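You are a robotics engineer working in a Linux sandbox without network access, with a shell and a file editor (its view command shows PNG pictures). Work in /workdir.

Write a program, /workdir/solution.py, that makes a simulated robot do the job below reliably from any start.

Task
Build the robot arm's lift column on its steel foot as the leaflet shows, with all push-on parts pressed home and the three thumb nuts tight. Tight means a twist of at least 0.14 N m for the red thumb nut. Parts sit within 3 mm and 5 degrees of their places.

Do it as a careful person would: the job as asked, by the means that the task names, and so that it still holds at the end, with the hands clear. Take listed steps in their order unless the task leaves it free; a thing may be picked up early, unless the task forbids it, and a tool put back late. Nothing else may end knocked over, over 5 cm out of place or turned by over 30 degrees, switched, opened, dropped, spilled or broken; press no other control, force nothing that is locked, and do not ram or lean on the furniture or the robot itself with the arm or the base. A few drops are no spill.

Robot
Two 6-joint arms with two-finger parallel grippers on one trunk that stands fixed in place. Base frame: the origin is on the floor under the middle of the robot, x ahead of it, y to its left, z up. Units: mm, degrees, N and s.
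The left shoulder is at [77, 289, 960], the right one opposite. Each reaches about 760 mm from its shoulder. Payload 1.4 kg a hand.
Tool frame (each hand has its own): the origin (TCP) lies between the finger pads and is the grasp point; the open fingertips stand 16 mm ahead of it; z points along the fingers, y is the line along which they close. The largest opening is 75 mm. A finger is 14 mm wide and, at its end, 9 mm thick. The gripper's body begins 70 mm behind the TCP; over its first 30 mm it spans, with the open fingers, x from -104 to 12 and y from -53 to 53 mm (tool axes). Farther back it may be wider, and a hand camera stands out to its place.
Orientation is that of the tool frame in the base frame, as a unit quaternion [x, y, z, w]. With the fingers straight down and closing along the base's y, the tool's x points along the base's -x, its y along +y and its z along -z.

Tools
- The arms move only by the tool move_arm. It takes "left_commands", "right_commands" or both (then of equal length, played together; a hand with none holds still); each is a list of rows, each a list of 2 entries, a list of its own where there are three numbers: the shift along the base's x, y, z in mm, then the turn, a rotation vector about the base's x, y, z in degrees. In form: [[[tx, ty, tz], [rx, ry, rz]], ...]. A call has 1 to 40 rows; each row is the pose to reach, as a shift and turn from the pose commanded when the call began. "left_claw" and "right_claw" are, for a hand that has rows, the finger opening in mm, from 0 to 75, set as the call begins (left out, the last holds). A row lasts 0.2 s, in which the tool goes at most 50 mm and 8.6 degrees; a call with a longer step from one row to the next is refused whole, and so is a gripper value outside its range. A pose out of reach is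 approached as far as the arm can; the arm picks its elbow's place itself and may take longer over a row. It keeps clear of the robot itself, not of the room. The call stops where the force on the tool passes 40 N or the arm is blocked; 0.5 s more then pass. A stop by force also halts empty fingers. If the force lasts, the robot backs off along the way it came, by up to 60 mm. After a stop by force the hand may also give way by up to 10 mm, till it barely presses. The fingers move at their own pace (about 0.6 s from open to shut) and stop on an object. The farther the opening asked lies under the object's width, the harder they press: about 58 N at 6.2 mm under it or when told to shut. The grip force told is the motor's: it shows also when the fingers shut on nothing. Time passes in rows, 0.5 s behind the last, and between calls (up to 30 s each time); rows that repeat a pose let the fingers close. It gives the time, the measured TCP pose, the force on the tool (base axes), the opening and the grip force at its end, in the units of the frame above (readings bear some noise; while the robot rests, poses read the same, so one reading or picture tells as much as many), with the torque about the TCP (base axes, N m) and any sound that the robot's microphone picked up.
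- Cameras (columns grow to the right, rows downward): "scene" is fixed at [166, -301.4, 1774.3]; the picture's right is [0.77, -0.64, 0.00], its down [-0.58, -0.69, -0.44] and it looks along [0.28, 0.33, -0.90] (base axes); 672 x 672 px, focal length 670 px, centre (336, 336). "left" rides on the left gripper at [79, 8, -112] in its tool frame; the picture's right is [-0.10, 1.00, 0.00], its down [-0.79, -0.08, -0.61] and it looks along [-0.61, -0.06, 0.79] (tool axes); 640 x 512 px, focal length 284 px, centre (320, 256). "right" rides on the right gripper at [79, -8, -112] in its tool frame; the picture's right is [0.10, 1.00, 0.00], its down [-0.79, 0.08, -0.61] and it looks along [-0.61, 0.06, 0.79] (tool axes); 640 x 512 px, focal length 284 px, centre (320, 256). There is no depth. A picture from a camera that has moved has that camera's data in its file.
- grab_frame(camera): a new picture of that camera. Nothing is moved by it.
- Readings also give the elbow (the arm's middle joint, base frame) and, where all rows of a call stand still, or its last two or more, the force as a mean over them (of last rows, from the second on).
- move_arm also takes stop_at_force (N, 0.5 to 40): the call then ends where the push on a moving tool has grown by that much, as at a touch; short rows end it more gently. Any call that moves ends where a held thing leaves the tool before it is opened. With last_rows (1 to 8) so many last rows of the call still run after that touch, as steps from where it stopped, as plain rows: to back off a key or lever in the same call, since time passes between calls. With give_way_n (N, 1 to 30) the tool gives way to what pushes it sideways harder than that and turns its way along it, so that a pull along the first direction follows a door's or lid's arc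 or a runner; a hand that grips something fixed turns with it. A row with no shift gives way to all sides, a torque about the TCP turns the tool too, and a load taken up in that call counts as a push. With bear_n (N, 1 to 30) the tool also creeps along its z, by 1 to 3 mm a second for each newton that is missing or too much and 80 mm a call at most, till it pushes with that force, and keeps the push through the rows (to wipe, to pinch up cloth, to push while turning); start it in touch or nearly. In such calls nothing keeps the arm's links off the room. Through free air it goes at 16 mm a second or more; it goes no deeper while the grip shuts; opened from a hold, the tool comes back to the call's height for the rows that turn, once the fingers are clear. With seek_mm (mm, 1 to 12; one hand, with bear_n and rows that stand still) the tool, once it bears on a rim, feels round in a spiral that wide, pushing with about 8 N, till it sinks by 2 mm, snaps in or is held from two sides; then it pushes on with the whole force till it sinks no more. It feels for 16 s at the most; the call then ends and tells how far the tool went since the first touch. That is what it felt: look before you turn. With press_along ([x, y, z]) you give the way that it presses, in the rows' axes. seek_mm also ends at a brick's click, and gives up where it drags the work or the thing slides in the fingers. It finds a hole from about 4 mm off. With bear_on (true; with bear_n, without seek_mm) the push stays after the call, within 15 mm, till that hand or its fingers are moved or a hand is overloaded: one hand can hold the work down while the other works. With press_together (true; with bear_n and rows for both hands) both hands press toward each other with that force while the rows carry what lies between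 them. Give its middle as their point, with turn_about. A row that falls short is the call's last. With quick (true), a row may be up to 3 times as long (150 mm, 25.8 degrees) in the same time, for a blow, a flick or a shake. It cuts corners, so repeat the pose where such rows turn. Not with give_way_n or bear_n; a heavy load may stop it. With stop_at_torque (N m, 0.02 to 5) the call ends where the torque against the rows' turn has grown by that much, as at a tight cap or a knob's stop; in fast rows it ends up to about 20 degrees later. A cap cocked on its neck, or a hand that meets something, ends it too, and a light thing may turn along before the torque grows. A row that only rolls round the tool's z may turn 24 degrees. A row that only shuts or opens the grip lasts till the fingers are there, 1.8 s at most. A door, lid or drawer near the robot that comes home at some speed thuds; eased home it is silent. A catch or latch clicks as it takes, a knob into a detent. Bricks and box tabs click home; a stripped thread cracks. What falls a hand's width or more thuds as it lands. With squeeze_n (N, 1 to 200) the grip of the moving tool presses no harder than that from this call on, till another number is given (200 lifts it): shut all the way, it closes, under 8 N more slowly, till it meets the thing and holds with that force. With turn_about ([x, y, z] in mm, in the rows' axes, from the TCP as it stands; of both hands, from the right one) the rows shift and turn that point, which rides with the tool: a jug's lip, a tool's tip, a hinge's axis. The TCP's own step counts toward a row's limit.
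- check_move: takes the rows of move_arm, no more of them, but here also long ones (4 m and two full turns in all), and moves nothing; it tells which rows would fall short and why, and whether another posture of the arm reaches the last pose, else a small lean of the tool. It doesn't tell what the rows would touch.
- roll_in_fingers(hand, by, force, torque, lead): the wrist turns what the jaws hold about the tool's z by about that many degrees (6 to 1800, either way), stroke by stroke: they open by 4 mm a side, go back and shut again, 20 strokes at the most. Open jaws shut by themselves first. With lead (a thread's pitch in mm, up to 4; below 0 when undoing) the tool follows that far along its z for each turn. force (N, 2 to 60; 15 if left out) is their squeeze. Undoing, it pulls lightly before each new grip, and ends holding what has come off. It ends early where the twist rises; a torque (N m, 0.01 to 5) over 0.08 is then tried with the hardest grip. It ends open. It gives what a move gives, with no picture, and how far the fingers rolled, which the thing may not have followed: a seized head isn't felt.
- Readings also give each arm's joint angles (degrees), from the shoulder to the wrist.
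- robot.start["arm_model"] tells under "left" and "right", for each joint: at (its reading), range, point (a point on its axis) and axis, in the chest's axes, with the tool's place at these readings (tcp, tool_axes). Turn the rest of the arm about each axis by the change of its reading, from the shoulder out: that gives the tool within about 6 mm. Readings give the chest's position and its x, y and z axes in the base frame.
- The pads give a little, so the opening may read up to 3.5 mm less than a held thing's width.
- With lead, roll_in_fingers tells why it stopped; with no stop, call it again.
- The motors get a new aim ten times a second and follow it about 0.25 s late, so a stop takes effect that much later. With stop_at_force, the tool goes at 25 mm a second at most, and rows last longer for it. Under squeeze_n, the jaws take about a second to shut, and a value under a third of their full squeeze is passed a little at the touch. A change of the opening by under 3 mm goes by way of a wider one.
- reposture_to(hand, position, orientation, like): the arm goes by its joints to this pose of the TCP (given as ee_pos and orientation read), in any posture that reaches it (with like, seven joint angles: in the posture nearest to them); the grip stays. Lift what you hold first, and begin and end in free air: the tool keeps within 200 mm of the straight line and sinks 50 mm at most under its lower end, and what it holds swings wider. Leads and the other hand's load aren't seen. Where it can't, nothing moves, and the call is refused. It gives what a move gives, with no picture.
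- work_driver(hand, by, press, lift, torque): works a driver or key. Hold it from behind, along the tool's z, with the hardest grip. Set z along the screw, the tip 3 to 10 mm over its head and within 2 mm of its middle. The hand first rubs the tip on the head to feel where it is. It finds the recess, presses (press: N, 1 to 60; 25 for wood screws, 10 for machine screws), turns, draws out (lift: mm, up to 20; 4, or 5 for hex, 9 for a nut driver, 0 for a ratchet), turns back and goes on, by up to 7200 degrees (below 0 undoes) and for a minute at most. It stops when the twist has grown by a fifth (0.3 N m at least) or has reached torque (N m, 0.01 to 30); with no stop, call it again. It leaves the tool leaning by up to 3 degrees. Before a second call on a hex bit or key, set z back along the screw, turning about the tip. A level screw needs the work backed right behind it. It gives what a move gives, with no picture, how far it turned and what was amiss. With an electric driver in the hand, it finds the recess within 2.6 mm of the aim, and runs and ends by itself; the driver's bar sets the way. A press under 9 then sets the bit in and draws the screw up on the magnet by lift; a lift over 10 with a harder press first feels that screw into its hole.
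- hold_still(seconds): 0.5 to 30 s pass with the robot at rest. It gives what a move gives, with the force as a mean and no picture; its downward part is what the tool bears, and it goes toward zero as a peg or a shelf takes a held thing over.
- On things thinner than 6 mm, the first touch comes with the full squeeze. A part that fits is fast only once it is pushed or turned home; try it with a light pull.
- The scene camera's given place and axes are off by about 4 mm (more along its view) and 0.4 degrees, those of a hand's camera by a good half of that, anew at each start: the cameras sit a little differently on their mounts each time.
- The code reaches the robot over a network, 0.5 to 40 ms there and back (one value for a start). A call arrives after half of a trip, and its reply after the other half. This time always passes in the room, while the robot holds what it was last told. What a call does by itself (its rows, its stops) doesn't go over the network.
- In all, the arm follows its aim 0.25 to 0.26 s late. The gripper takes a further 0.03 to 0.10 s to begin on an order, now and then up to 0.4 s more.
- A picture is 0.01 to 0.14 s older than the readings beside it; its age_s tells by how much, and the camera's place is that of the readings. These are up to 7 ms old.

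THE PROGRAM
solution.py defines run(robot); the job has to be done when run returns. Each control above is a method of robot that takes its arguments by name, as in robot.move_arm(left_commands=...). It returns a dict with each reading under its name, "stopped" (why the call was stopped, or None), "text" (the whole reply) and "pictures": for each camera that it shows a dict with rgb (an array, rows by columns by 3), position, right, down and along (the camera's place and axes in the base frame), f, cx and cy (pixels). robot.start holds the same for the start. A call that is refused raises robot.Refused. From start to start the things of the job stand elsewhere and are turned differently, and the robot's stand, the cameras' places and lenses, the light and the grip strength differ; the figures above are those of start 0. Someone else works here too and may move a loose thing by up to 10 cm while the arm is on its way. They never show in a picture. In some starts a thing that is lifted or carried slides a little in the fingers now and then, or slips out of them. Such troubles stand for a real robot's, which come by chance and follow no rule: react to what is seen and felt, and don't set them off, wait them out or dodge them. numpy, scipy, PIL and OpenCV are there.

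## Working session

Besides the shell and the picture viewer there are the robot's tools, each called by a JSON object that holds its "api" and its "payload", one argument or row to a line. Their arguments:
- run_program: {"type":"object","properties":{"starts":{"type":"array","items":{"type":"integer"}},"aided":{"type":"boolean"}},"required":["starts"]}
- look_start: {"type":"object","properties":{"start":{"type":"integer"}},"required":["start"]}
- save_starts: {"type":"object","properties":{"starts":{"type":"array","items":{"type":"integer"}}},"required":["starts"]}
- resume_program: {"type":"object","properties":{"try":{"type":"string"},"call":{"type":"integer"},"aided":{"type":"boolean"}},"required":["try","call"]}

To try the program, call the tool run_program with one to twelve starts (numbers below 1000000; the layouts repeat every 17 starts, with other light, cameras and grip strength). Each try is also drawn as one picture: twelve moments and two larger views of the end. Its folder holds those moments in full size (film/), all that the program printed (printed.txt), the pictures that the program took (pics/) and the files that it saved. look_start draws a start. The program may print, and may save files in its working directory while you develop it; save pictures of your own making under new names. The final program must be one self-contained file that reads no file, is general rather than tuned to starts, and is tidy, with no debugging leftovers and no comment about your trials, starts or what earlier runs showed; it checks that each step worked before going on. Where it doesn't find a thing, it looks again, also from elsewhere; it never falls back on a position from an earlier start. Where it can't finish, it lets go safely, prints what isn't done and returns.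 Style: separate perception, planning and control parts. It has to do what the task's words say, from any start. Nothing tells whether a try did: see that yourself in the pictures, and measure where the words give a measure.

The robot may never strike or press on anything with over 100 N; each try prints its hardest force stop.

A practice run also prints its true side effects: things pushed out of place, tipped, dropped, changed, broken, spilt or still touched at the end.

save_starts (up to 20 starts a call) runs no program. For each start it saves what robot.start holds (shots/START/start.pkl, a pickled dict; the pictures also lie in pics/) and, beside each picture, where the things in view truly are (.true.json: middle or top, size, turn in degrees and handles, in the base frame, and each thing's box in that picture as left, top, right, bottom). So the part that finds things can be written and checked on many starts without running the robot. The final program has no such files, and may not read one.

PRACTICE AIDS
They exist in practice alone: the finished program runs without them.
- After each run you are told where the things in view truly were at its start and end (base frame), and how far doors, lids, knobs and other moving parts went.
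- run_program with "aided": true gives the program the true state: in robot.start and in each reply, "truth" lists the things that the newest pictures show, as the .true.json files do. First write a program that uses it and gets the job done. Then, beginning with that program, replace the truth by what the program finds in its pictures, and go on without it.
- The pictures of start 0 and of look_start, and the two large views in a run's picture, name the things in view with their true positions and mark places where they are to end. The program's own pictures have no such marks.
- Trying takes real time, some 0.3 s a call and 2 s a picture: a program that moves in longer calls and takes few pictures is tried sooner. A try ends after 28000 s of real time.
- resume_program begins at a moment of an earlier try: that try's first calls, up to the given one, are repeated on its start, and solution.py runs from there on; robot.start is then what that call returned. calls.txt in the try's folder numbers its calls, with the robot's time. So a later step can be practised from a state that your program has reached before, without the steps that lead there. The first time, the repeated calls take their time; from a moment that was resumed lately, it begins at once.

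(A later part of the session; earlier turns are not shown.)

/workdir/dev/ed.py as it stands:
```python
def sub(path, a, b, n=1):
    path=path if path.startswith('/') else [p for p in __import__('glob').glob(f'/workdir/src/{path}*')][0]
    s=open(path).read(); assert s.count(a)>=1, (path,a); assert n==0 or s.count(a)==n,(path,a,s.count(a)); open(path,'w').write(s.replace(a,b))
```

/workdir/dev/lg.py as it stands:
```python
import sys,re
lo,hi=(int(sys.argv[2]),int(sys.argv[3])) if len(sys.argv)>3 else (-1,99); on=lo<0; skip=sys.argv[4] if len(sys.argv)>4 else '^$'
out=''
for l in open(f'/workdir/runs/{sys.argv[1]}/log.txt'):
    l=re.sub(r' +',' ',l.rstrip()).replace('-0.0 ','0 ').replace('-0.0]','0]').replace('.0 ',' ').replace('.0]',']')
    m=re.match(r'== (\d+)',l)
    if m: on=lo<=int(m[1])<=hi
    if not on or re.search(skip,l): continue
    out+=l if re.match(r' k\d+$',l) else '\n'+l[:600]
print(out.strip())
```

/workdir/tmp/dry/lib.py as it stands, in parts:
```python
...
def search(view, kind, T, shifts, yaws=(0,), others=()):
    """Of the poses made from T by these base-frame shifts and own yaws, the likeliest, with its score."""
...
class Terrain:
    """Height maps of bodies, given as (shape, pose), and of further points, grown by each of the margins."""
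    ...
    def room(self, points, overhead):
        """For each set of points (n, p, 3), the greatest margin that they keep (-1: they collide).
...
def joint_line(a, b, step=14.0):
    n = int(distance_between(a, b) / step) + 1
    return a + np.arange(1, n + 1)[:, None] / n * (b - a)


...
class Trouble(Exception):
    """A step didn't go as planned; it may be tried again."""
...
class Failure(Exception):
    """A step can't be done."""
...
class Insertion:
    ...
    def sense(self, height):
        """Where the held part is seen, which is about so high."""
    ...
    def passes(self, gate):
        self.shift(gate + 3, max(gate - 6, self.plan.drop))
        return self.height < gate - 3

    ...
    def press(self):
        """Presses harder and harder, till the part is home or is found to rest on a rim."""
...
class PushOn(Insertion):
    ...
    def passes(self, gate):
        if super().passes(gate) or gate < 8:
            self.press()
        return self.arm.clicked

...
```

```bash
cd /workdir/src; cat 70_arm* 20_robot*; cat ../dev/t72.py ../dev/t70.py
```

```text
# ======================================================================================
# Control: the arms
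# ======================================================================================

class Trouble(Exception):
    """A step didn't go as planned; it may be tried again."""


class Slipped(Trouble):
    """The held part has left the hand, above this place."""

    def __init__(self, place):
        super().__init__("it slipped out of the fingers")
        self.place = place


class Failure(Exception):
    """A step can't be done."""


@dataclass
class Load:
    """What a hand holds: the thing as it lay, the grip, the thing's pose in the tool frame as it
    was gripped and as it was last seen, and its width as the jaws have found it."""
    thing: Thing
    grip: Grip
    gripped: np.ndarray
    place: np.ndarray
    width: float = 0


class Arm:
    """One arm. The robot reads and takes poses as its motors have them; this class converts
    between those and true poses by the calibrated errors."""

    def __init__(self, robot, name):
        self.robot, self.name, self.side = robot, name, SIDES[name]
        self.errors = np.zeros(len(ARM_ERROR_SPREAD))
        self.reply = robot.start
        self.aim = self.read_pose
        self.play = 0
        self.load = None
        self.sounds = ""
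        picture = robot.start["pictures"][name]
        self.read_mounts = [inv(self.read_pose) @ camera_pose(picture)]
        self.seen_mount = fit_mount(picture, self.read_mounts[0], round(self.opening))[0]

    def reading(self, what):
        return np.array(self.reply[f"{self.name}_{what}"])

    @property
    def read_pose(self):
        return pose(self.reading("ee_pos"), Rotation.from_quat(self.reading("orientation")).as_matrix())

    @property
    def opening(self):
        return float(self.reading("grip_width"))

    @property
    def pose(self):
        return self.true_pose(inverse(self.side, self.read_pose)[0], self.play, self.errors)

    @property
    def posture(self):
        return inverse(self.side, self.pose)[0]

    @property
    def eye(self):
        return (self.pose @ self.mount())[:3, 3]

    @property
    def cargo(self):
        """Points all over what the hand holds, tool frame."""
        return None if self.load is None else apply(self.load.place, self.load.thing.kind.shape.surface)

    def mount(self, errors=None):
        return nudge(self.seen_mount, (self.errors if errors is None else errors)[..., 12:])

    def base_error(self, errors):
        base = pose(shoulder(self.side))
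        return nudge(base, errors[..., 6:12]) @ inv(base)

    def true_pose(self, motors, play, errors):
        links = motors + errors[..., :6] + sag(self.side, motors) - [BASE_PLAY * play, 0, 0, 0, 0, 0]
        return self.base_error(errors) @ forward(self.side, links)

    def motors_for(self, T):
        links, slack = inverse(self.side, inv(self.base_error(self.errors)) @ T)
        motors = links - self.errors[:6] - sag(self.side, links)
        return motors, np.minimum(slack + 5, inverse(self.side, forward(self.side, motors))[1])

    def solve(self, T):
        """The postures for true poses, as the planner sees them, and the slack left at each."""
        q, slack = inverse(self.side, T)
        return q, np.minimum(slack + 1.5, self.motors_for(T)[1])

    def take(self, reply):
        """Notes the reply to a call. Tells why the call was cut short, if it was."""
        self.reply = reply
        self.listen(reply)
        cut = reply["stopped"] or next((str(value) for key, value in reply.items() if "out of reach" in key), None)
        if cut:
            self.aim = self.read_pose
        if self.load and ("left the tool" in str(cut) or not self.grips(self.load.width, 6)):
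            place, self.load = (self.pose @ self.load.place)[:3, 3], None
            tell(self, f"SLIP at {place.round()} {cut}")  #dev
            raise Slipped(place)
        return cut

    def listen(self, reply):
        self.sounds += str(reply.get("heard") or "")

    @property
    def clicked(self):
        return "snap" in self.sounds or "click" in self.sounds

    def grips(self, width, within=3.5):
        """Whether the shut jaws have something of about this width between them."""
        return abs(self.opening + 1 - width) < within and self.opening > 1.5

    def send(self, aims, claw=None, **options):
        """Runs through poses as the motors have them."""
        if claw is not None:
            options[f"{self.name}_claw"] = float(np.clip(claw, 0, OPEN))
        while len(aims):
            turns = turn_vector(aims[:40, :3, :3] @ self.aim[:3, :3].T)
            n = max(1, np.argmax(np.r_[np.linalg.norm(turns, axis=1), 180] > 165))
            rows = np.stack([aims[:n, :3, 3] - self.aim[:3, 3], turns[:n]], 1)
            try:
                reply = self.robot.move_arm(**{f"{self.name}_commands": rows.round(3).tolist()}, **options)
            except self.robot.Refused as refusal:
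                raise Trouble(f"a move was refused: {refusal}") from refusal
            self.aim, aims = aims[n - 1], aims[n:]
            cut = self.take(reply)
            if cut:
                return cut
        return None

    def run(self, poses, pace=35.0, **options):
        """Follows true poses at up to pace mm a row, easing in and out."""
        motors = self.motors_for(poses)[0]
        held = inverse(self.side, self.read_pose)[0][0] - BASE_PLAY * self.play
        for row in motors:
            if abs(row[0] - held) > 0.1:
                self.play, held = np.sign(row[0] - held), row[0]
            row[0] += BASE_PLAY * self.play
        return self.drive(motors, pace, **options)

    def drive(self, motors, pace, **options):
        """Follows angles of the motors."""
        motors = np.vstack([inverse(self.side, self.aim)[0], motors.clip(*JOINT_RANGE.T)])
        poses = forward(self.side, motors)
        shifts = np.linalg.norm(np.diff(poses[:, :3, 3], axis=0), axis=1)
        turns = np.linalg.norm(turn_vector(poses[1:, :3, :3] @ np.swapaxes(poses[:-1, :3, :3], 1, 2)), axis=1)
        rows = np.r_[0, np.cumsum(np.maximum(shifts, 5 * turns) / pace + 1e-6)]
        n = int(rows[-1]) + 1
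        marks = (np.arange(1, n + 1) if n < 3 else np.r_[np.arange(0.5, n), n]) / n * rows[-1]
        return self.send(forward(self.side, np.stack([np.interp(marks, rows, q) for q in motors.T], 1)), **options)

    def trim(self):
        """In free air, moves the noted aim toward the reading, so that the next move makes up for the sag."""
        lag = gap(self.aim, self.read_pose)
        self.aim = nudge(self.aim, lag * np.interp(np.linalg.norm(lag[:3]), (1, 4), (0.5, 1)))

    def slide(self, T, pace=12.0, **options):
        """Goes straight through free air to the true pose T."""
        cut = self.run(line(self.pose, T), pace, **options)
        self.trim()
        return cut

    def settle(self, T, within=1.0):
        """Goes to T, and makes up for what the soft joints fell short of it."""
        for _ in range(3):
            self.slide(T, 6)
            error = gap(self.pose, T)
            if np.linalg.norm(error[:3]) < within and np.linalg.norm(error[3:]) < 0.7:
                break

    def bear(self, T, force, **options):
        """From a touch at T, pushes straight down with so many newtons."""
        motors = self.motors_for(T)[0] + [BASE_PLAY * self.play, 0, 0, 0, 0, 0]
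        return self.drive(motors + overdrive(self.side, motors, (0, 0, -force)), 8, **options)

    def take_hold(self, load):
        """Shuts the jaws; tells whether the load is between them."""
        self.send(self.aim[None], 0, squeeze_n=200)
        tell(self, "shut")  #dev
        kind, width = load.thing.kind, load.grip.width
        self.load = load if self.grips(width, 3.5 if kind is kind.part else 0.2 * width + 9) else None
        load.width = self.opening + 1
        return self.load is not None

    def let_go(self, opening):
        self.load = None
        self.send(self.aim[None], opening)
        self.trim()

    def look(self):
        reply = self.robot.grab_frame(camera=self.name)
        self.listen(reply)
        picture = reply["pictures"][self.name]
        view = View(picture, camera_pose(picture))
        view.arm, view.opening, view.play, view.read_camera = self, round(self.opening), self.play, view.camera
        if len(self.read_mounts) < 8:
            self.read_mounts.append(inv(self.read_pose) @ view.camera)
        return self.place_view(view)

    def place_view(self, view):
        """Sets a view's pose by the present calibration."""
        first = self.read_mounts[0]
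        read_mount = nudge(first, np.mean([gap(first, other) for other in self.read_mounts], 0))
        view.joints = inverse(self.side, view.read_camera @ inv(read_mount))[0]
        view.set_tool(self.true_pose(view.joints, view.play, self.errors))
        return view
# ======================================================================================
# Models: the robot
# ======================================================================================

SIDES = {"left": 1, "right": -1}
JOINT_RANGE = np.array([[-120, 120], [-60, 118], [2, 175], [-88, 88], [-75, 75], [-118, 118]], float)
UPPER_ARM, FOREARM, WRIST = 264.0, (245.0, 60.0), 74.0
FLANGE = np.array([-44, 0, -166.3])
LONGEST_STRETCH = 513.0
OPEN = 75.0
JOINT_GIVE = np.array([0, 0.03, 0.02, 0.62, 0.85, 0])
JOINT_SOFTNESS = np.array([0.2, 0.16, 0.22, 3.4, 3.2, 4.5])
BASE_PLAY = 0.12
TABLE, PLATFORM_EDGE, PLATFORM_TOP = 742.0, 152, 880
PLATFORM = Shape([(65, y, 62, 0, 1010) for y in (-300, 300)], [box(-100, PLATFORM_EDGE, -452, 452, 0, PLATFORM_TOP)])
MAST = box(-100, 70, -85, 85, 0, 1700)
PLATFORM_ZONE = Shape(PLATFORM.cylinders, [box(-100, PLATFORM_EDGE + 8, -452, 452, 0, PLATFORM_TOP + 8), MAST])


def shadow_edge(eye):
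    """The x up to which the platform hides the table from eye."""
    x, z = eye[..., 0], eye[..., 2]
    return np.maximum(x + (PLATFORM_EDGE - x) * (z - TABLE) / np.maximum(z - PLATFORM_TOP, 1), PLATFORM_EDGE)


def shoulder(side):
    return np.array([60, 300 * side, 959.9])


def link_poses(side, q):
    """Poses of forearm, wrist and tool for joint angles q (..., 6)."""
    q = np.moveaxis(np.asarray(q, float), -1, 0)
    forearm = hinge(2, q[0], shoulder(side)) @ hinge(1, q[1], (20, 0, 0)) @ hinge(1, q[2] - 90, (0, 0, UPPER_ARM))
    wrist = forearm @ hinge(1, q[3] - 90, (FOREARM[0], 0, FOREARM[1]))
    return forearm, wrist, wrist @ hinge(0, q[4], (0, 0, -WRIST)) @ hinge(2, q[5]) @ hinge(1, 180, FLANGE)


def forward(side, q):
    return link_poses(side, q)[2]


def inverse(side, T):
    """Joint angles for tool poses T, and the slack left to the nearest limit (below 0: no reach)."""
    centre = T[..., :3, 3] + T[..., :3, :3] @ FLANGE - shoulder(side)
    azimuth = np.degrees(np.arctan2(centre[..., 1], centre[..., 0]))
    R = (hinge(2, -azimuth) @ T)[..., :3, :3]
    pitch = np.degrees(np.arctan2(R[..., 0, 2], -R[..., 2, 2]))
    R = hinge(1, pitch)[..., :3, :3] @ R
    yaw = np.degrees(np.arcsin(np.clip(R[..., 1, 2], -1, 1)))
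    roll = np.degrees(np.arctan2(-R[..., 0, 1], -R[..., 0, 0]))
    out = np.hypot(centre[..., 0], centre[..., 1]) - WRIST * np.sin(np.radians(pitch)) - 20
    up = centre[..., 2] + WRIST * np.cos(np.radians(pitch))
    stretch, lower = np.hypot(out, up), np.hypot(*FOREARM)

    def corner(a, b, c):
        return np.degrees(np.arccos(np.clip((a * a + b * b - c * c) / (2 * a * b), -1, 1)))

    lift = np.degrees(np.arctan2(out, up)) - corner(UPPER_ARM, stretch, lower)
    elbow = 180 - corner(UPPER_ARM, lower, stretch) + np.degrees(np.arctan2(FOREARM[1], FOREARM[0]))
    q = np.stack([azimuth, lift, elbow, 180 - pitch - lift - elbow, yaw, roll], -1)
    slack = np.minimum(q - JOINT_RANGE[:, 0], JOINT_RANGE[:, 1] - q).min(-1)
    return q, np.minimum(slack, (LONGEST_STRETCH - stretch) / 2)


def overdrive(side, q, force):
    """How far each joint's aim has to lie beyond q for the tool to push with this force."""
    places = forward(side, q + np.eye(7, 6) * 0.01)[:, :3, 3]
    return (places[:6] - places[6]) @ force / 1000 / np.radians(0.01) * JOINT_SOFTNESS


def sag(side, q):
    """How far the links' own weight bends each joint beyond its motor, in degrees."""
    forearm, wrist, tool = link_poses(side, np.asarray(q)[..., None, :] + np.eye(7, 6) * 0.01)
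    masses = ((0.8, tool, (-32, 0, -105)), (0.45, wrist, (25, 0, -55)), (1.8, forearm, (78, 0, 28)))
    energy = sum(9.81e-3 * mass * (link[..., 2, :] @ [*centre, 1]) for mass, link, centre in masses)
    return (energy[..., 6:] - energy[..., :6]) / np.radians(0.01) * JOINT_GIVE


# A finger is a blade: rows of (z, x of its back edge, x of its front edge, thickness), tool frame.
BLADE = [(16, -6.4, 5.6, 3.0), (-7, -25, 6, 6.7), (-11, -29, 6, 7.4), (-25, -45, 6.3, 12.7),
         (-38, -75, 6.6, 18), (-45, -104, 7, 22), (-56, -104, 12, 22)]
PALM = grid((-104, 12), (-42, 42), (-90, -56))
PALM_CLEARANCE = np.array([(x, side * y, z) for x, y in ((10, 30), (-22, 52), (-68, 52), (-103, 33))
                           for side in (-1, 1) for z in (-100, -56)])


def finger_hulls(opening, pieces=tuple(zip(BLADE, BLADE[1:])), least=0):
    return [np.array([(x, side * (opening / 2 + y), z) for z, back, front, thick in rows
                      for x in (back, front) for y in (0, max(thick, least))])
            for side in (-1, 1) for rows in pieces]


def drum(axis, radius, start, end, centre=(0, 0, 0)):
    ends = np.vstack([ring_points(radius, start), ring_points(radius, end)])
    return np.roll(ends, axis + 1, axis=1) + centre


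def camera_hulls(side):
    bar = np.vstack([grid([x], y + np.array([-4, 4]), (-124, -116)) for x, y in ((0, 0), (80, 8 * side))])
    return [bar, grid((72, 100), 8 * side + np.array([-14, 14]), (-138, -110))]


@lru_cache(128)
def hand_shape(opening, side=0):
    """The hand with the outline of its fingers as edges; given a side, with its camera too."""
    lines = []
    for sign in (-1, 1):
        back = [(4.5, 0.1, 16), (-6.4, 0.2, 16), (-25.3, 0.6, -7), (-45, 2.6, -25)]
        front = [(5.6, 3, 15), (6, 7.4, -11.3), (6.4, 14.7, -29.8), (7, 22.3, -49.6)]
        for chain in [back, front] + [[(5.6, 0.7, 16), (5.6, 1.3, 16)]] * 3:
            chain = [(x, sign * (opening / 2 + y), z) for x, y, z in chain]
            lines += zip(chain, chain[1:])
    return Shape(hulls=finger_hulls(opening) + [PALM, HAND_MOTOR] + camera_hulls(side) * abs(side), lines=lines)


@lru_cache(128)
def hand_points(side, opening):
    """Points all over the space that the hand and its camera take up, tool frame."""
    hulls = finger_hulls(opening, [BLADE], 8) + [PALM_CLEARANCE, HAND_MOTOR] + camera_hulls(side)
    return np.vstack([skin(hull, 5.0) for hull in hulls])


HAND_MOTOR = drum(2, 31, -170, -90, (-44, 0, 0))
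WRIST_POINTS = np.vstack([skin(drum(0, 33, -35, 88, (0, 0, -WRIST)), 11), skin(drum(1, 35, -42, 42), 11),
                          skin(grid((0, 88), (-33, 33), (-WRIST, 0)), 11)])
FOREARM_POINTS = skin(drum(0, 38, 0, FOREARM[0], (0, 0, FOREARM[1])), 12)


def arm_points(side, q, hand):
    """Points all over an arm at postures q, given those of its hand."""
    forearm, wrist, tool = link_poses(side, q)
    return np.concatenate([apply(tool, hand), apply(wrist, WRIST_POINTS), apply(forearm, FOREARM_POINTS)], -2)


# An arm's errors: six joint offsets, a nudge of its base and a nudge of its camera.
ARM_ERROR_SPREAD = np.array([1, 0.7, 0.7, 2, 2, 2] + [8, 4, 2.5, 0.4, 0.7, 0.01] + [0.5, 0.5, 1, 0.15, 0.15, 0.15])
from t70 import *
for f in ('state1.pkl','error.pkl'):
    R,S,H=real('036_start112/'+f); a=H.arms[0]; print(f,a.posture.round(1),a.pose[:3,3].round(),a.reading('joint angles'),a.reading('elbow'))
    T=tool_at((265,470,1050),39,16); legs=H.route(a,T,75); ter=H.terrain(a); body=Terrain([])
    for q,p in legs:
        print('leg',len(q))
        for x in q[:24:2]:
            fo,w,t=link_poses(1,x); print('  ',x.round(),'tcp',t[:3,3].round(),'wrist',w[:3,3].round(),'flange',apply(t,[FLANGE])[0].round(),'cam',(t@a.mount())[:3,3].round(),arm_room(ter,1,x,75),arm_room(body,1,x,75))
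from dry import *
def real(run):
    R=Fake(pickle.load(open('../shots/0/start.pkl','rb'))); S=load_state('../runs/'+run,R)[0]; H=S.hands
    for a in H.arms:
        for k,v in a.reply.items():
            if k.startswith(a.name): R.r[k]=v
        R.cmd[a.name]=a.aim
    return R,S,H
if __name__=='__main__':
  for run in ['033_start94/state3.pkl','033_start110/error.pkl']:
    R,S,H=real(run); b=H.bench
    if '110' in run: b.unseen.append((LOW_THINGS,pose((0,0,TABLE))))
    for a in H.arms:
        t=time.process_time(); print(a.name,a.posture.round(),end=' ')
        try: H.park(a,first=False); print('ok',R.rows,time.process_time()-t)
        except Trouble as e: print(e)
```

```bash
cd /workdir/src; cat 30_kit* 48_bench*
```

```text
# ======================================================================================
# Models: the kit. A part's frame stands on its lowest point; the foot's has the motor's axis
# as z and looks along y at the rear rod.
# ======================================================================================

RODS = [(-58, 0), (58, 0), (0, 58)]
FRONT = (0, -52)


def frame(x, y, inner, z0, z1, centre=(0, 0)):
    """The four walls of a pocket."""
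    (u, v), (a, b) = centre, inner
    return [box(u - x, u - a, v - y, v + y, z0, z1), box(u + a, u + x, v - y, v + y, z0, z1),
            box(u - x, u + x, v + b, v + y, z0, z1), box(u - x, u + x, v - y, v - b, z0, z1)]


def tee(height):
    return [box(-76.3, 76.3, -18.2, 18.2, 0, height), box(-18.2, 18.2, 18.2, 76.3, 0, height)]


def octagon(a, c, z0, z1):
    return np.array([[a, -c], [a, c], [c, a], [-c, a], [-a, c], [-a, -c], [-c, -a], [c, -a]], float), z0, z1


FOOT = Shape(
    cylinders=[(x, y, *piece) for x, y in RODS for piece in ((12, 8, 75), (4.8, 75, 174.5), (2.65, 174.5, 192))],
    prisms=[box(-84.9, 84.9, -70, 79.9, 7.1, 7.2), *frame(24.8, 24.8, (21.35, 21.35), 8, 19.1)[:3],
            box(-24.8, -9.2, -24.8, -21.35, 8, 19.1), box(9.2, 24.8, -24.8, -21.35, 8, 19.1),
            box(-13, 13, -60.6, -43.4, 8, 53), box(-8.2, 8.2, -58.8, -55.3, 53, 61.3),
            box(-8.2, 8.2, -48.7, -45.2, 53, 61.3)], step=2.0)

# A grip: the point of the part that the finger tips come down to, the headings that the hand may
# have there (None: any), the part's width between the pads, and how far it may swivel there.
Grip = namedtuple("Grip", "point headings width drawback swivel", defaults=[0, 0.5])


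@dataclass(eq=False)
class Kind:
    """A kind of part. spots: points of it by their colour. symmetry: in how many turns it looks the
    same (0: it is round). seats: where it is to end, in the foot's frame. gates: the heights above
    its seat at which it may meet a rim. drops: heights from which it may be left to slide home.
    lean and rest: how far it may lean, and how high it rests, before it is taken. falls: the ways
    in which it may tip over, as (axis, angle)."""
    name: str
    shape: Shape
    spots: dict
    symmetry: int
    grips: list
    seats: list
    gates: tuple
    joint: str = "slides"
    drops: tuple = (0,)
    lean: float = 0.3
    rest: float = 0
    falls: tuple = ()

    def __post_init__(self):
        self.part, self.attitude = self, np.eye(4)

    @property
    def entry(self):
        return self.gates[0]

    @cached_property
    def fallen(self):
        """The kinds that it makes when it has dropped: perched on something, or tipped over."""
        return [Fallen(self, axis, angle) for axis, angle in ((1, 0), *self.falls)]

    @cached_property
    def halo(self):
        """Points on the table just round it."""
        ways = ring_points(1, 0, 16)
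        corners = np.vstack(self.shape.pieces) * [1, 1, 0]
        return corners[(ways @ corners.T).argmax(1)] + ways * (5 + self.radius / 15)

    @cached_property
    def height(self):
        return np.vstack(self.shape.pieces)[:, 2].max()

    @cached_property
    def radius(self):
        return np.linalg.norm(np.vstack(self.shape.pieces)[:, :2], axis=1).max()


class Fallen(Kind):
    """A part as it lies when it has tipped by an angle about its x or y. attitude is the part's
    own frame in the frame of this kind, which stands on the lowest point under its colour."""

    def __init__(self, part, axis, angle):
        T = hinge(axis, angle)
        middle = apply(T, next(iter(part.spots.values()))).mean(0)[:2] * bool(angle % 180)
        T = pose([*-middle, -apply(T, np.vstack(part.shape.pieces))[:, 2].min()]) @ T
        spots = {colour: apply(T, points * [0.85, 0.85, 0.9]) for colour, points in part.spots.items()} if angle else part.spots
        headings, grips = ((90, 270), (0, 180))[axis], []
        for grip in part.grips:
            if grip.width > 6 and grip.headings in (None, headings):
                x, y, z = apply(T, [np.add(grip.point, (0, 0, 4))])[0]
                grips.append(grip._replace(point=(x, y, max(z - 4, 1.5)), headings=headings if angle % 180 else grip.headings))
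        super().__init__(f"fallen {part.name} {axis} {angle}", Turned(part.shape, T), spots, 1 if angle % 180 else part.symmetry,
                         grips if angle else part.grips, [], (), lean=4 if angle else 8)
        self.part, self.attitude = part, T


def disc(name, radius, height, holes, spots, grip_heights, seats, gates, hub=(0, 0), **more):
    """A round part, which may stand on a hub (radius, height)."""
    cylinders = [(0, 0, radius, hub[1], height)] + [(0, 0, hub[0], 0, hub[1])] * (hub[1] > 0)
    shape = Shape(cylinders, rings=[(0, 0, r, height) for r in holes])
    grips = [Grip((0, 0, z), None, 2 * radius, k) for k, z in enumerate(grip_heights)]
    return Kind(name, shape, spots, 0, grips, seats, gates, **more)


def tee_grips(z, drawback=0):
    return [Grip((x * share, y * share, z), (0, 180) if x else (90, 270), 36.3, drawback + k)
            for k, share in enumerate((0.65, 1)) for x, y in RODS]


def on_rods(z):
    return [(x, y, z) for x, y in RODS[::-1]]


MOTOR = Kind(
    "stepper motor",
    Shape([(0, 0, 10.5, 38, 39.7), (0, 0, 2.3, 39.7, 60)],
          [octagon(21, 16.8, 0, 9), octagon(20.6, 15, 9, 30), octagon(21, 16.8, 30, 38), box(-8, 8, -28, -21, 1.5, 7.5)],
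          rings=[(x, y, 1.5, 38) for x, y in product((-15.5, 15.5), repeat=2)]),
    {"not green": np.vstack([ring_points(16, 38), ring_points(20.5, 19)]), "grey": ring_points(15, 38)}, 1,
    [Grip((0, y, z), (90, 270), 42, (z - 24 - y / 2) / 8) for y in (0, -7, -14) for z in (24, 29)]
    + [Grip((0, 0, 26), (0, 180), 42, 1), Grip((0, 0, 50), range(255, 286, 3), 4.6, 9, 4),
       Grip((0, 0, 42), (*range(0, 250, 18), *range(254, 287, 4), *range(300, 360, 15)), 4.6, 8, 4)],
    [(0, 0, 8)], (11,), drops=(0, 6), falls=[(1, 90)])
SWITCH = Kind(
    "limit switch",
    Shape([(0, 0, 1.9, 21, 26)], [box(-12, 12, -7.6, 7.6, 8.6, 9.6), box(-9.7, 9.7, -3.4, 3.4, 9.6, 21)]),
    {"red": grid((-11, -5, 5, 11), (-6.3, 6.3), [9.6]), "black": grid((-7.5, -5, 5, 7.5), [0], (16, 20))}, 2,
    [Grip((0, 0, 13.5), (90, 270), 19.4, 1), Grip((0, 0, 13.5), (0, 180), 6.9), Grip((5, 0, 13.5), (0, 180), 6.9, 3)],
    [(*FRONT, 56)], (6,), "clicks", falls=[(1, 101), (0, 110), (0, 73)])
COUPLER = disc("shaft coupler", 9.35, 25, [5], {"blue": np.vstack([ring_points(7.4, 25), ring_points(5, 8)])},
               (10, 16), [(0, 0, 56)], (12,), joint="clicks", falls=[(1, 90)])
SPINDLE = Kind(
    "spindle", Shape([(0, 0, 4, 0, 18), (0, 0, 10.8, 18, 22), (0, 0, 4.9, 22, 35), (0, 0, 3.75, 35, 139)]),
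    {"brass": ring_points(8, 22)}, 0, [Grip((0, 0, 95), None, 8)], [(0, 0, 69)], (12,), "clicks",
    lean=2, rest=4, falls=[(1, 93.4)])
STOP = disc("bump stop", 13.9, 15.5, [5.2], {"black": np.vstack([ring_points(10, 15.5), ring_points(13.5, 8)])},
            (2.5, 7), on_rods(75), (117, 100), drops=(0, 15, 30, 45, 60, 75), falls=[(1, 90)])
CARRIAGE = Kind(
    "carriage",
    Shape(prisms=tee(17.5) + [box(-15.1, 15.1, -61.6, -18.2, 0, 7.7), *frame(15.1, 9.6, (12.1, 6.7), 7.7, 17.5, FRONT)],
          rings=[(x, y, 9.5, 17.5) for x, y in RODS] + [(0, 0, 5, 17.5)], step=2.5),
    {"orange": np.r_[grid((-72, -40, -20, 20, 40, 72), (-12, 12), [17]), grid((-12, 12), (-50, -30, 30, 45, 72), [8])]},
    1, [Grip((0, -50, 2.5), (90, 270), 30), *tee_grips(3, 1)], [(0, 0, 91)], (118, 13), "hangs", (0, 10, 25, 45))
BUSH = Kind(
    "rod bearing",
    Shape([(0, 0, 9.2, 0, 16.5), (0, 0, 15, 16.5, 19.3), (0, 0, 9.3, 19.3, 35.2)],
          rings=[(0, 0, 5.4, 35.5)] + [(0, 0, 9.3, z) for z in (3.8, 5.1, 29.9, 31.2)]),
    {"not green": ring_points(12.3, 19.3), "grey": ring_points(7.4, 35.5)}, 0,
    [Grip((0, 0, 24), None, 18.6), Grip((0, 0, 29), None, 18.6, 1)], on_rods(93), (99, 82, 16), falls=[(1, 90), (1, 71)])
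SERVO = Kind(
    "servo", Shape([(0, 0, 2.4, 26, 31.7)], [box(-11.4, 11.4, -6, 6, 0, 26)]),
    {"blue": grid((-9.5, -6, 6, 9.5), (-4, 4), [26])}, 2,
    [Grip((0, 0, 13), (90, 270), 23), Grip((0, 0, 13), (0, 180), 12)], [(*FRONT, 99)], (10,),
    falls=[(0, 90), (1, 90)])
PINION = disc("pinion", 11.7, 14, [], {"yellow": np.vstack([ring_points(9, 14), ring_points(4, 14, 4)])},
              [4], [(*FRONT, 126)], (5,), hub=(5, 5.7), joint="clicks", lean=8, falls=[(1, 40), (1, 90), (1, 180)])
PLATE = Kind(
    "top plate",
    Shape([(0, 0, 14.8, 10, 14)], tee(10), rings=[(x, y, 3, 10) for x, y in RODS] + [(0, 0, 12.6, 14)], step=2.5),
    {"white": np.r_[grid((-72, -45, -25, 25, 45, 72), (-12, 12), [10]), grid((-12, 12), (30, 45, 72), [10])]}, 1,
    tee_grips(2), [(0, 0, 175)], (33, 17))
BEARING = disc("ball bearing", 11.5, 8, [9.6, 6.3, 4.2], {"red": ring_points(8, 8), "not red": ring_points(4.3, 8)},
               [2], [(0, 0, 185)], (23,), joint="lies", drops=[3], falls=[(1, 90)])
NUT = disc("thumb nut", 10.7, 12, [2.7], {"red": np.vstack([ring_points(9, 12, 6), ring_points(4.7, 12)])},
           [4.5], on_rods(185), (7,), hub=(6.5, 3), joint="screws", falls=[(1, 90), (1, 180)])
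WHEEL = disc("hand wheel", 14.5, 20, [], {"purple": np.vstack([ring_points(11, 20), ring_points(4, 20, 4)])},
             [8], [(0, 0, 200)], (8,), hub=(8.4, 9), joint="clicks", falls=[(1, 56), (1, 90), (1, 180)])

ORDER = [MOTOR, SWITCH, COUPLER, SPINDLE, STOP, CARRIAGE, BUSH, SERVO, PINION, PLATE, BEARING, NUT, WHEEL]

STAND = Kind("foot", FOOT, {"grey": grid((-75, -35, 35, 75), (-62, -30, 35, 72), [7])}, 1, [], [], ())
SPINDLE_SWAY = Shape([(0, 0, 8, 0, 142)])
THREAD_LENGTH, THREAD_PITCH = 5.3, 1.0
CUP = Shape([(0, 0, 10.5, 4, 21)], [box(-22, 22, -28, 28, 0, 4)])
MOTOR_PLUG = grid((-5, 0, 5), (-26, -24), [7.5])
LEAFLET_WIDTH = 420
LEAFLET = Shape(prisms=[box(k * 6 - 4, 200, -214, 214, 0, k * 10.4 + 14) for k in range(25)])
PAGE_CORNERS = np.array([(0, -210, 4), (0, 210, 4), (148.5, 210, 261), (148.5, -210, 261)])
PAGE = Shape(hulls=[np.vstack([PAGE_CORNERS + [1, 0, -0.5], PAGE_CORNERS + [3, 0, -1.5]])],
             lines=zip(PAGE_CORNERS, np.roll(PAGE_CORNERS, 1, 0)))

# The space that is kept clear of until it has been looked at.
UNSEEN = Shape(prisms=[box(150, 570, -400, 790, 0, 200), box(150, 570, -790, -400, 0, 240),
                       box(340, 570, -790, -350, 0, 285), box(570, 930, -790, 790, 0, 290)])
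LOW_THINGS = Shape(prisms=[box(150, 930, -790, 790, 0, 55)])
class Bench:
    """What is known of the work place: the foot, what is built on it, and what lies around."""

    def __init__(self):
        self.stand = None
        self.built = []
        self.loose = []
        self.fixtures = []
        self.unseen = [(UNSEEN, pose((0, 0, TABLE)))]
        self.mat = None

    @property
    def foot(self):
        return self.stand.pose

    def bodies(self, without=None):
        return ([(shape, self.foot @ local) for shape, local in self.built] + self.fixtures
                + [(thing.kind.shape, thing.pose) for thing in self.loose if thing is not without])

    def blockers(self, without=None):
        return [(shape, T, 0.5) for shape, T in self.bodies(without) + alone(PLATFORM)]

    def blind_spots(self, views, coarseness):
        """Free places on the mat that none of the views shows more finely than that."""
        low, high = self.mat.clip([PLATFORM_EDGE, -np.inf], np.inf) + [[18], [-18]]
        places = grid(*(np.linspace(a, b, int((b - a) / 40) + 2) for a, b in zip(low, high)), [TABLE + 5])
        places = places[Terrain(self.bodies(), platform=PLATFORM).room(places[:, None], 0) >= 6]
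        for view in views:
            fine = np.array([view.coarseness(T) < coarseness for T in pose(places)], bool)
            places = places[~(fine & view.shows(places, self.blockers()))]
        return list(pose(places - [0, 0, 5]))

    def terrain(self, without=None, points=np.zeros((0, 3))):
        sway = [(SPINDLE_SWAY, thing.pose) for thing in self.loose if thing.kind is SPINDLE and thing is not without]
        return Terrain(self.bodies(without) + sway + self.unseen, points)

    def free_spots(self, thing):
        """Places on the mat where a thing would be clear of all else."""
        radius = thing.kind.radius
        spots = grid(*(np.arange(low + radius + 8, high - radius - 8, 24) for low, high in self.mat.T), [TABLE])
        spots = np.vstack([spots, [*thing.pose[:2, 3], TABLE]])
        disc = np.vstack([ring_points(r, 0.5, int(r) + 1) for r in np.arange(radius, 0, -8)])
        return spots[self.terrain(thing).room(spots[:, None] + disc, 0) >= 13]
```

```bash
cd /workdir/runs; for f in 03[0136]_*/log.txt; do python - "$f" <<'E'
import sys,re
t=open(sys.argv[1]).read()
out=[]
name=None
for l in t.split('\n'):
    m=re.search(r'plan True (\w+).*tilt (-?\d+).* t [\d.]+ (.*)$',l)
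    if m: name=m.group(3).strip()[:7]; tilt=m.group(2)
    for m in re.finditer(r'bear (\d+) at (-?[\d.]+)',l):
        if name in('shaft c','spindle','hand wh') : out.append(f"{name[:2]}{tilt}:{m.group(1)}@{m.group(2)}")
print(sys.argv[1][:12],' '.join(out[:14]))
E
done; cat ../dev/build.py; cat ../dev/ed.py
```

```text
030_start71/ 
030_start74/ 
030_start75/ 
030_start76/ 
030_start77/ 
030_start78/ 
030_start79/ 
030_start80/ 
030_start81/ 
031_start82/ 
031_start83/ 
031_start84/ 
031_start88/ 
031_start92/ 
031_start93/ 
033_start109 sh-15:6@-1.7 sp32:6@-0.1 ha45:6@-1.6
033_start110 sh56:6@-2.0 sp39:6@-0.7
033_start91/ sh-15:6@-1.3 sp39:6@-0.9 ha16:6@-0.0
033_start94/ sh-15:6@-0.8 sp32:6@-1.4 ha16:6@-0.4
033_start95/ sh-15:6@-0.2 sp16:6@-0.7
033_start98/ sh-15:6@-0.9 ha8:6@-0.3
036_start100 sh56:6@-1.2 sp39:6@-0.7 ha51:6@-1.1
036_start111 
036_start112 
036_start115 sh-10:6@-1.7 sp8:6@0.1 ha8:6@-0.2
036_start118 
036_start127 sh56:6@-0.5 sh56:11@-2.7 sh56:17@-5.1 sh56:6@-1.9 sh56:11@-3.6 sh56:17@-5.4 sh56:6@-2.2 sh56:11@-3.7 sh56:17@-5.9 sh56:6@-2.7 sh56:11@-3.9 sh56:17@-5.7 sh56:6@-2.7 sh56:11@-4.0
import glob,sys
def source(final=False):
    text='\n\n'.join(open(f).read().rstrip('\n')+'\n' for f in sorted(glob.glob('/workdir/src/[0-9]*.py')))
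    return ''.join(l for l in text.splitlines(True) if not (final and l.rstrip().endswith('#dev')))
if __name__=='__main__':
    open('/workdir/dev/lib.py','w').write(source())
    if len(sys.argv)>1:
        final=sys.argv[1]=='final'
        extra='' if final else ''.join('\n\n'+open(f'/workdir/dev/{n}.py').read() for n in sys.argv[1:])
        open('/workdir/solution.py','w').write(source(final)+extra)
def sub(path, a, b, n=1):
    path=path if path.startswith('/') else [p for p in __import__('glob').glob(f'/workdir/src/{path}*')][0]
    s=open(path).read(); assert s.count(a)>=1, (path,a); assert n==0 or s.count(a)==n,(path,a,s.count(a)); open(path,'w').write(s.replace(a,b))
```

```bash
cd /workdir/dev; python lg.py 036_start127 0 60 | cut -c1-420 | sed -n 18,50p
```

```text
 5:5.5 [0 0.1] -1.70 ; -2:-1 [0 -0.3] -1.30 ; anchor (0.78,0.79) [1.6 1.9 0.6] [0.4 -0.5 0.6] k7
 on column -0.30 [-0.2 0.3 -0.4 0.1 0.1 0.1] 0.77 1.00 289
 seen at -0.36 0.88 truth ([0 0.5],[0 60],0,0)
 foot 0.77 643 [2.1 -1.9 -0.7 -0.1 -0.1 -0.2] ([448 60 838],-90.0,0)
== 1 limit switch (0, -52, 56) call 70 t 165.1 cpu 77
 plan True right merit 28.6 tilt 32 grip (0,0,13.5) 19.4 drop 0 stroke 0 slant () t 165.1 limit switch
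 pick fit 0.89 [-0.1 0.5 0.2 0 0 0.2] k8
 pick fit 0.80 [-0.5 0.3 0 0 -0.1 0] k9
 hold [0 0.6 -0.6 0 0 0]
 shut c78 F [1 0.4 -0.3] w 18.5
 vantage 0.41 6
 anchor (0.80,0.82) [0.6 0.5 0] [-0.5 -1.8 0.6] held 0.70 [-1.7 0.1 0.5 0 -0.2 -0.1] slid 0.73 [-1.3 0.1 1.4 0 -0.1 -0.1] k10
 off [-2 -2.1 9.5 0.1 0 0.2] truth ([-2 -1],[20 46],1,0)
 anchor (0.78,0.83) [0.6 -0.3 -0.4] [-0.5 -1.7 0.4] held 0.72 [-1.4 0.1 0.4 0.1 -0.1 0] slid 0.77 [-1.1 0.1 1.1 0 0.2 -0.1] k11
 off [0.3 1 -1.1 0.3 -0.1 0] truth ([0 2],[10 36],1,0)
 0:2.8 [-0.1 -0.4] 5.1 ; bear 6 at -0.8 c89 d [-0.5 -0.8] F [0.2 1.3 6] w 18.5
 bear 11 at -3.3 c90 d [-1.1 -0.9] F [-3.2 -3.2 10.2] w 18.5 snap
 anchor (0.80,0.83) [0.7 -0.3 -0.4] [-0.4 -1.7 0.7] k12
 on column -0.30 [0 0.1 -0.1 -0.7 0.3 0.4] 0.78 1.00 286
 seen at -0.12 0.88 snap truth ([0 0],[0 27],1,2)
 foot 0.83 1336 [-1.1 -0.7 -0.9 -0.5 -0.1 0.1] ([448 60 838],-90.0,0)
== 2 shaft coupler (0, 0, 56) call 96 t 227.7 cpu 151
 plan True right merit 23.7 tilt 56 grip (0,0,16) 18.7 drop 0 stroke 0 slant () t 227.7 shaft coupler
 pick fit 0.93 [0.7 1.7 0.2 0 0 0] k13
 pick fit 0.66 [0.1 -0.9 -0.6 0 0.3 0] k14
 hold [0.4 0 -1 0 0.2 0]
 shut c104 F [-2.9 -0.3 1.2] w 17.5 snap
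 vantage 0.27 9
 anchor (0.70,0.83) [0.8 -0.3 -0.3] [-0.8 -0.3 0.4] held 0.88 [-1.6 0.4 -0.1 0.3 0.5 0] slid 0.87 [-1.6 0.4 -0.1 0.3 0.4 0] k15
 off [-0.8 -0.7 8.6 0.6 0.6 0] truth ([1 0],[24 50],0,2)
 anchor (0.69,0.84) [1.2 -0.5 0.2] [-0.9 -0.1 0.2] held 0.83 [-1.7 0.4 -0.2 0.3 0.3 0] slid 0.83 [-1.8 0.4 -0.2 0.3 0.2 0] k16
 off [0 -0.1 0.3 0.4 0.1 0] truth ([0 0],[16 42],0,2)
 6:8.9 [2.9 0.8] 4.5 ; bear 6 at -0.5 c114 d [1.4 -0.6] F [1.1 2.7 6.2] w 17.2
```

```bash
cd /workdir/dev; cp -r ../src ../tmp/src_036; cat > e200.py <<'E'
from ed import sub
# steep holds of the coupler
sub('30','''# A grip: the point of the part that the finger tips come down to, the headings that the hand may
# have there (None: any), the part's width between the pads, and how far it may swivel there.
Grip = namedtuple("Grip", "point headings width drawback swivel", defaults=[0, 0.5])''',
'''# A grip: the point of the part that the finger tips come down to, the headings that the hand may
# have there (None: any), the part's width between the pads, how far it may swivel there, and
# the tilt beyond which the wrist gives way too much for the part.
Grip = namedtuple("Grip", "point headings width drawback swivel steepest", defaults=[0, 0.5, 90])''')
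sub('30','gates, hub=(0, 0), **more):','gates, hub=(0, 0), steepest=90, **more):')
sub('30','Grip((0, 0, z), None, 2 * radius, k) for','Grip((0, 0, z), None, 2 * radius, k, steepest=steepest) for')
sub('30','''(10, 16), [(0, 0, 56)], (12,), joint="clicks"''','''(10, 16), [(0, 0, 56)], (12,), steepest=39, joint="clicks"''')
sub('55','return grip.drawback + 0.06 * abs(tilt) + 3 * alike','return grip.drawback + 0.06 * abs(tilt) + 0.45 * max(tilt - grip.steepest, 0) + 3 * alike')
# push-on
sub('85','''        if super().passes(gate) or gate < 8:
            self.press()
        return self.arm.clicked
''','''        """The wrist gives way on a rim, so the pictures decide where the readings leave a doubt."""
        felt = super().passes(gate)
        if gate < 8:
            self.press()
        elif felt and (self.height < gate - 4.5 or self.is_seen_under(gate - 2.5)):
            self.press()
            return self.arm.clicked or self.is_seen_under(5)
        return self.arm.clicked

    def is_seen_under(self, height):
        return self.sense(self.height)[2, 3] < self.goal[2, 3] + height
''')
sub('85','''raise Trouble("it doesn't find its way in")''','''raise Misfit("it doesn't find its way in")''')
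sub('70','''class Slipped(Trouble):''','''class Misfit(Trouble):
    """The held part meets a rim wherever it is tried."""


class Slipped(Trouble):''')
sub('88','''        bench, arms, failed, relays, reason = self.bench, self.hands.arms, [], 0, None
        for _ in range(14):
            plan = None
''','''        bench, arms, failed, relays, troubles = self.bench, self.hands.arms, [], 0, []
        for _ in range(14):
            if sum(isinstance(trouble, Misfit) for trouble in troubles) == 3:
                break
            plan = None
''')
sub('88','                reason = trouble\n','                troubles.append(trouble)\n')
sub('88','''raise Failure(f"it failed time and again: {reason}")''','''raise Failure(f"it failed time and again: {troubles[-1] if troubles else 'no hold would do'}")''')
# way out
sub('50','''def arm_room(''','''@lru_cache(1)
def own_body():
    return Terrain([])


def arm_room(''')
sub('50','''        merit -= 500 * (open_air.max() < 0) + drawback
''','''        merit -= 500 * (open_air.max() < 0) + drawback
        if room.min() < 0:
            merit -= 30 * (arm_room(own_body(), arm.side, q, opening, load) < 0).sum()
''')
sub('75','''        if arm in self.ways_in and arm_room(terrain, arm.side, out[-1], widest, arm.cargo)[0] < 0:
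            out = np.vstack([joint_line(arm.posture, self.ways_in[arm][-1]), self.ways_in[arm][::-1]])
''','''        if arm in self.ways_in and clashes(out):
            out = min(out, np.vstack([joint_line(arm.posture, self.ways_in[arm][-1], 7), self.ways_in[arm][::-1]]), key=clashes)
''')
sub('75','''        terrain, widest = self.terrain(arm), max(arm.opening, opening)
''','''        def clashes(way):
            stuck = arm_room(terrain, arm.side, way[-1], widest, arm.cargo)[0] < 0
            return 50 * stuck + (arm_room(terrain, arm.side, way, arm.opening, arm.cargo, at_work=True)[1:] < 0).sum()

        terrain, widest = self.terrain(arm), max(arm.opening, opening)
''')
E
python e200.py && python build.py && python t72.py | cut -c1-200; grep -n "ways_in" devkit.py dry.py | head
```

```text
state1.pkl [-60.7  25.3 128.9  -9.6  46.8  46.8] [338.   7. 815.] [ 60.4  25.3   0.  129.  -10.3 135.8  43.2] [ 124.2  184.9 1199.6]
leg 29
   [-61.  25. 129. -10.  47.  47.] tcp [338.   7. 815.] wrist [ 204.   44. 1004.] flange [225.   7. 944.] cam [202.  12. 809.] [-1] [6]
   [-61.  23. 129.  -8.  47.  47.] tcp [337.   9. 823.] wrist [ 203.   45. 1013.] flange [224.   8. 953.] cam [201.  13. 818.] [-1] [4]
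   [-61.  22. 129.  -6.  47.  47.] tcp [336.  10. 832.] wrist [ 202.   47. 1022.] flange [223.  10. 961.] cam [200.  15. 827.] [-1] [4]
   [-61.  20. 129.  -4.  47.  47.] tcp [335.  12. 840.] wrist [ 201.   49. 1030.] flange [222.  11. 970.] cam [199.  17. 835.] [-1] [2]
   [-61.  18. 129.  -2.  47.  47.] tcp [334.  14. 849.] wrist [ 200.   51. 1039.] flange [221.  14. 978.] cam [198.  19. 844.] [-1] [2]
   [-61.  16. 129.  -0.  47.  47.] tcp [333.  16. 857.] wrist [ 199.   53. 1047.] flange [220.  16. 987.] cam [197.  21. 852.] [-1] [0]
   [-61.  14. 129.   1.  47.  47.] tcp [332.  19. 866.] wrist [ 197.   56. 1055.] flange [218.  18. 995.] cam [196.  24. 860.] [-1] [-1]
   [-61.  13. 129.   3.  47.  47.] tcp [330.  22. 874.] wrist [ 196.   58. 1063.] flange [ 217.   21. 1003.] cam [194.  26. 869.] [-1] [-1]
   [-61.  11. 129.   5.  47.  47.] tcp [328.  25. 882.] wrist [ 194.   61. 1072.] flange [ 215.   24. 1011.] cam [192.  29. 877.] [-1] [-1]
   [-61.   9. 129.   7.  47.  47.] tcp [326.  28. 890.] wrist [ 192.   65. 1080.] flange [ 213.   27. 1019.] cam [191.  33. 885.] [-1] [-1]
   [-61.   7. 129.   9.  47.  47.] tcp [325.  31. 898.] wrist [ 190.   68. 1087.] flange [ 211.   31. 1027.] cam [189.  36. 893.] [-1] [0]
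   [-61.   5. 129.  10.  47.  47.] tcp [323.  35. 906.] wrist [ 188.   72. 1095.] flange [ 209.   34. 1035.] cam [187.  40. 900.] [-1] [2]
leg 92
   [-59.  -0. 128.  17.  46.  46.] tcp [321.  53. 929.] wrist [ 187.   86. 1120.] flange [ 209.   50. 1059.] cam [185.  56. 925.] [2] [18]
   [-57.  -0. 127.  18.  45.  45.] tcp [330.  64. 931.] wrist [ 198.   91. 1124.] flange [ 221.   56. 1064.] cam [194.  64. 930.] [9] [24]
   [-54.  -0. 126.  20.  44.  43.] tcp [339.  76. 933.] wrist [ 209.   97. 1129.] flange [ 233.   64. 1068.] cam [203.  73. 935.] [18] [24]
   [-52.  -0. 124.  22.  42.  42.] tcp [347.  82. 939.] wrist [ 218.  100. 1137.] flange [ 244.   67. 1076.] cam [211.  78. 944.] [18] [24]
   [-51.  -0. 121.  25.  41.  42.] tcp [354.  82. 950.] wrist [ 226.   99. 1149.] flange [ 252.   67. 1087.] cam [218.  77. 956.] [18] [24]
   [-49.   0. 118.  28.  41.  41.] tcp [361.  83. 961.] wrist [ 233.   99. 1161.] flange [ 260.   67. 1099.] cam [225.  78. 968.] [18] [24]
   [-48.   1. 115.  30.  40.  40.] tcp [367.  85. 972.] wrist [ 240.   99. 1173.] flange [ 268.   68. 1112.] cam [231.  79. 980.] [24] [24]
   [-47.   1. 112.  33.  39.  39.] tcp [373.  87. 983.] wrist [ 247.  101. 1185.] flange [ 275.   70. 1124.] cam [237.  81. 993.] [24] [24]
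   [-46.   1. 109.  36.  38.  38.] tcp [379.  89. 994.] wrist [ 253.  103. 1197.] flange [ 282.   73. 1136.] cam [ 243.   83. 1006.] [24] [24]
   [-44.   1. 106.  38.  37.  37.] tcp [ 384.   93. 1006.] wrist [ 259.  105. 1209.] flange [ 289.   75. 1148.] cam [ 249.   86. 1018.] [24] [24]
   [-43.   2. 102.  41.  36.  36.] tcp [ 389.   96. 1017.] wrist [ 264.  108. 1221.] flange [ 295.   79. 1161.] cam [ 253.   89. 1031.] [24] [24]
   [-42.   2.  99.  44.  35.  35.] tcp [ 393.  101. 1029.] wrist [ 269.  111. 1234.] flange [ 301.   83. 1173.] cam [ 258.   93. 1044.] [24] [24]
leg 1
   [40. -4. 92. 76. -0. -1.] tcp [ 265.  470. 1050.] wrist [ 247.  455. 1293.] flange [ 262.  468. 1222.] cam [ 177.  409. 1134.] [24] [24]
error.pkl [-62.7  18.3 127.4   0.9  47.9  49.3] [325.   7. 851.] [ 62.6  18.4   0.  127.5   0.3 137.   45.6] [ 106.9  205.1 1212.1]
leg 20
   [-63.  18. 127.   1.  48.  49.] tcp [325.   7. 851.] wrist [ 193.   42. 1042.] flange [212.   6. 980.] cam [189.  11. 846.] [-1] [-1]
   [-63.  16. 127.   5.  48.  50.] tcp [320.   7. 864.] wrist [ 189.   41. 1055.] flange [207.   6. 993.] cam [184.  11. 859.] [-1] [-1]
   [-64.  14. 126.   9.  49.  51.] tcp [315.   7. 877.] wrist [ 185.   41. 1069.] flange [ 202.    5. 1006.] cam [179.  11. 872.] [-1] [-1]
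   [-65.  12. 125.  13.  49.  52.] tcp [310.   6. 890.] wrist [ 180.   40. 1083.] flange [ 196.    5. 1019.] cam [174.  11. 885.] [-1] [-1]
   [-66.  10. 123.  17.  50.  54.] tcp [304.   6. 903.] wrist [ 176.   39. 1096.] flange [ 191.    5. 1032.] cam [168.  11. 898.] [-1] [-1]
   [-67.   8. 122.  21.  50.  55.] tcp [299.   6. 916.] wrist [ 172.   38. 1110.] flange [ 186.    5. 1045.] cam [163.  11. 911.] [-1] [6]
   [-68.   7. 120.  25.  51.  56.] tcp [294.   6. 929.] wrist [ 168.   37. 1123.] flange [ 181.    5. 1058.] cam [158.  11. 924.] [-1] [18]
   [-69.   6. 118.  29.  51.  57.] tcp [289.   6. 942.] wrist [ 163.   36. 1137.] flange [ 176.    5. 1071.] cam [153.  11. 937.] [4] [24]
   [-69.   5. 116.  33.  51.  58.] tcp [284.   6. 955.] wrist [ 159.   35. 1150.] flange [ 170.    5. 1084.] cam [148.  10. 950.] [9] [24]
   [-70.   4. 114.  37.  52.  60.] tcp [278.   6. 968.] wrist [ 155.   34. 1164.] flange [ 165.    5. 1097.] cam [142.  10. 963.] [13] [24]
leg 87
   [-71.   3. 111.  41.  51.  60.] tcp [274.   4. 979.] wrist [ 153.   32. 1177.] flange [ 163.    3. 1110.] cam [138.  10. 976.] [18] [18]
   [-71.   3. 108.  45.  49.  59.] tcp [270.   0. 988.] wrist [ 153.   30. 1190.] flange [ 163.    1. 1123.] cam [134.   9. 990.] [18] [18]
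   [-71.   3. 105.  48.  47.  59.] tcp [265.  -3. 998.] wrist [ 153.   28. 1204.] flange [ 162.   -0. 1136.] cam [ 130.   10. 1004.] [18] [18]
   [-71.   3. 102.  51.  48.  59.] tcp [ 270.    1. 1014.] wrist [ 154.   32. 1218.] flange [ 164.    3. 1150.] cam [ 134.   11. 1018.] [18] [18]
   [-70.   1. 101.  52.  52.  61.] tcp [ 282.   12. 1037.] wrist [ 156.   41. 1232.] flange [ 168.   11. 1166.] cam [ 146.   13. 1031.] [18] [24]
   [-68.  -1.  99.  54.  55.  62.] tcp [ 293.   24. 1060.] wrist [ 158.   52. 1247.] flange [ 171.   19. 1182.] cam [ 158.   16. 1046.] [18] [24]
   [-67.  -3.  98.  55.  59.  64.] tcp [ 302.   38. 1083.] wrist [ 159.   63. 1261.] flange [ 173.   29. 1197.] cam [ 169.   21. 1061.] [24] [24]
   [-66.  -4.  96.  57.  63.  65.] tcp [ 311.   53. 1106.] wrist [ 160.   74. 1275.] flange [ 175.   39. 1212.] cam [ 180.   27. 1076.] [24] [24]
   [-64.  -5.  96.  58.  64.  65.] tcp [ 319.   67. 1116.] wrist [ 165.   83. 1282.] flange [ 182.   48. 1219.] cam [ 190.   36. 1083.] [24] [24]
   [-61.  -5.  95.  58.  62.  63.] tcp [ 327.   80. 1112.] wrist [ 176.   89. 1282.] flange [ 195.   55. 1219.] cam [ 199.   46. 1083.] [24] [24]
   [-58.  -5.  95.  59.  60.  61.] tcp [ 335.   93. 1108.] wrist [ 187.   95. 1282.] flange [ 207.   63. 1219.] cam [ 206.   57. 1083.] [24] [24]
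   [-55.  -5.  95.  59.  58.  59.] tcp [ 342.  106. 1104.] wrist [ 198.  102. 1283.] flange [ 219.   71. 1219.] cam [ 213.   68. 1083.] [24] [24]
leg 1
   [40. -4. 92. 76. -0. -1.] tcp [ 265.  470. 1050.] wrist [ 247.  455. 1293.] flange [ 262.  468. 1222.] cam [ 177.  409. 1134.] [24] [24]
dry.py:38:        d=pickle.load(open(f'../shots/0/start.pkl','rb')); R=Fake(d); S=load_state('../runs/'+s,R)[0]; H=S.hands; b=H.bench; H.ways_in=getattr(H,"ways_in",{})
```

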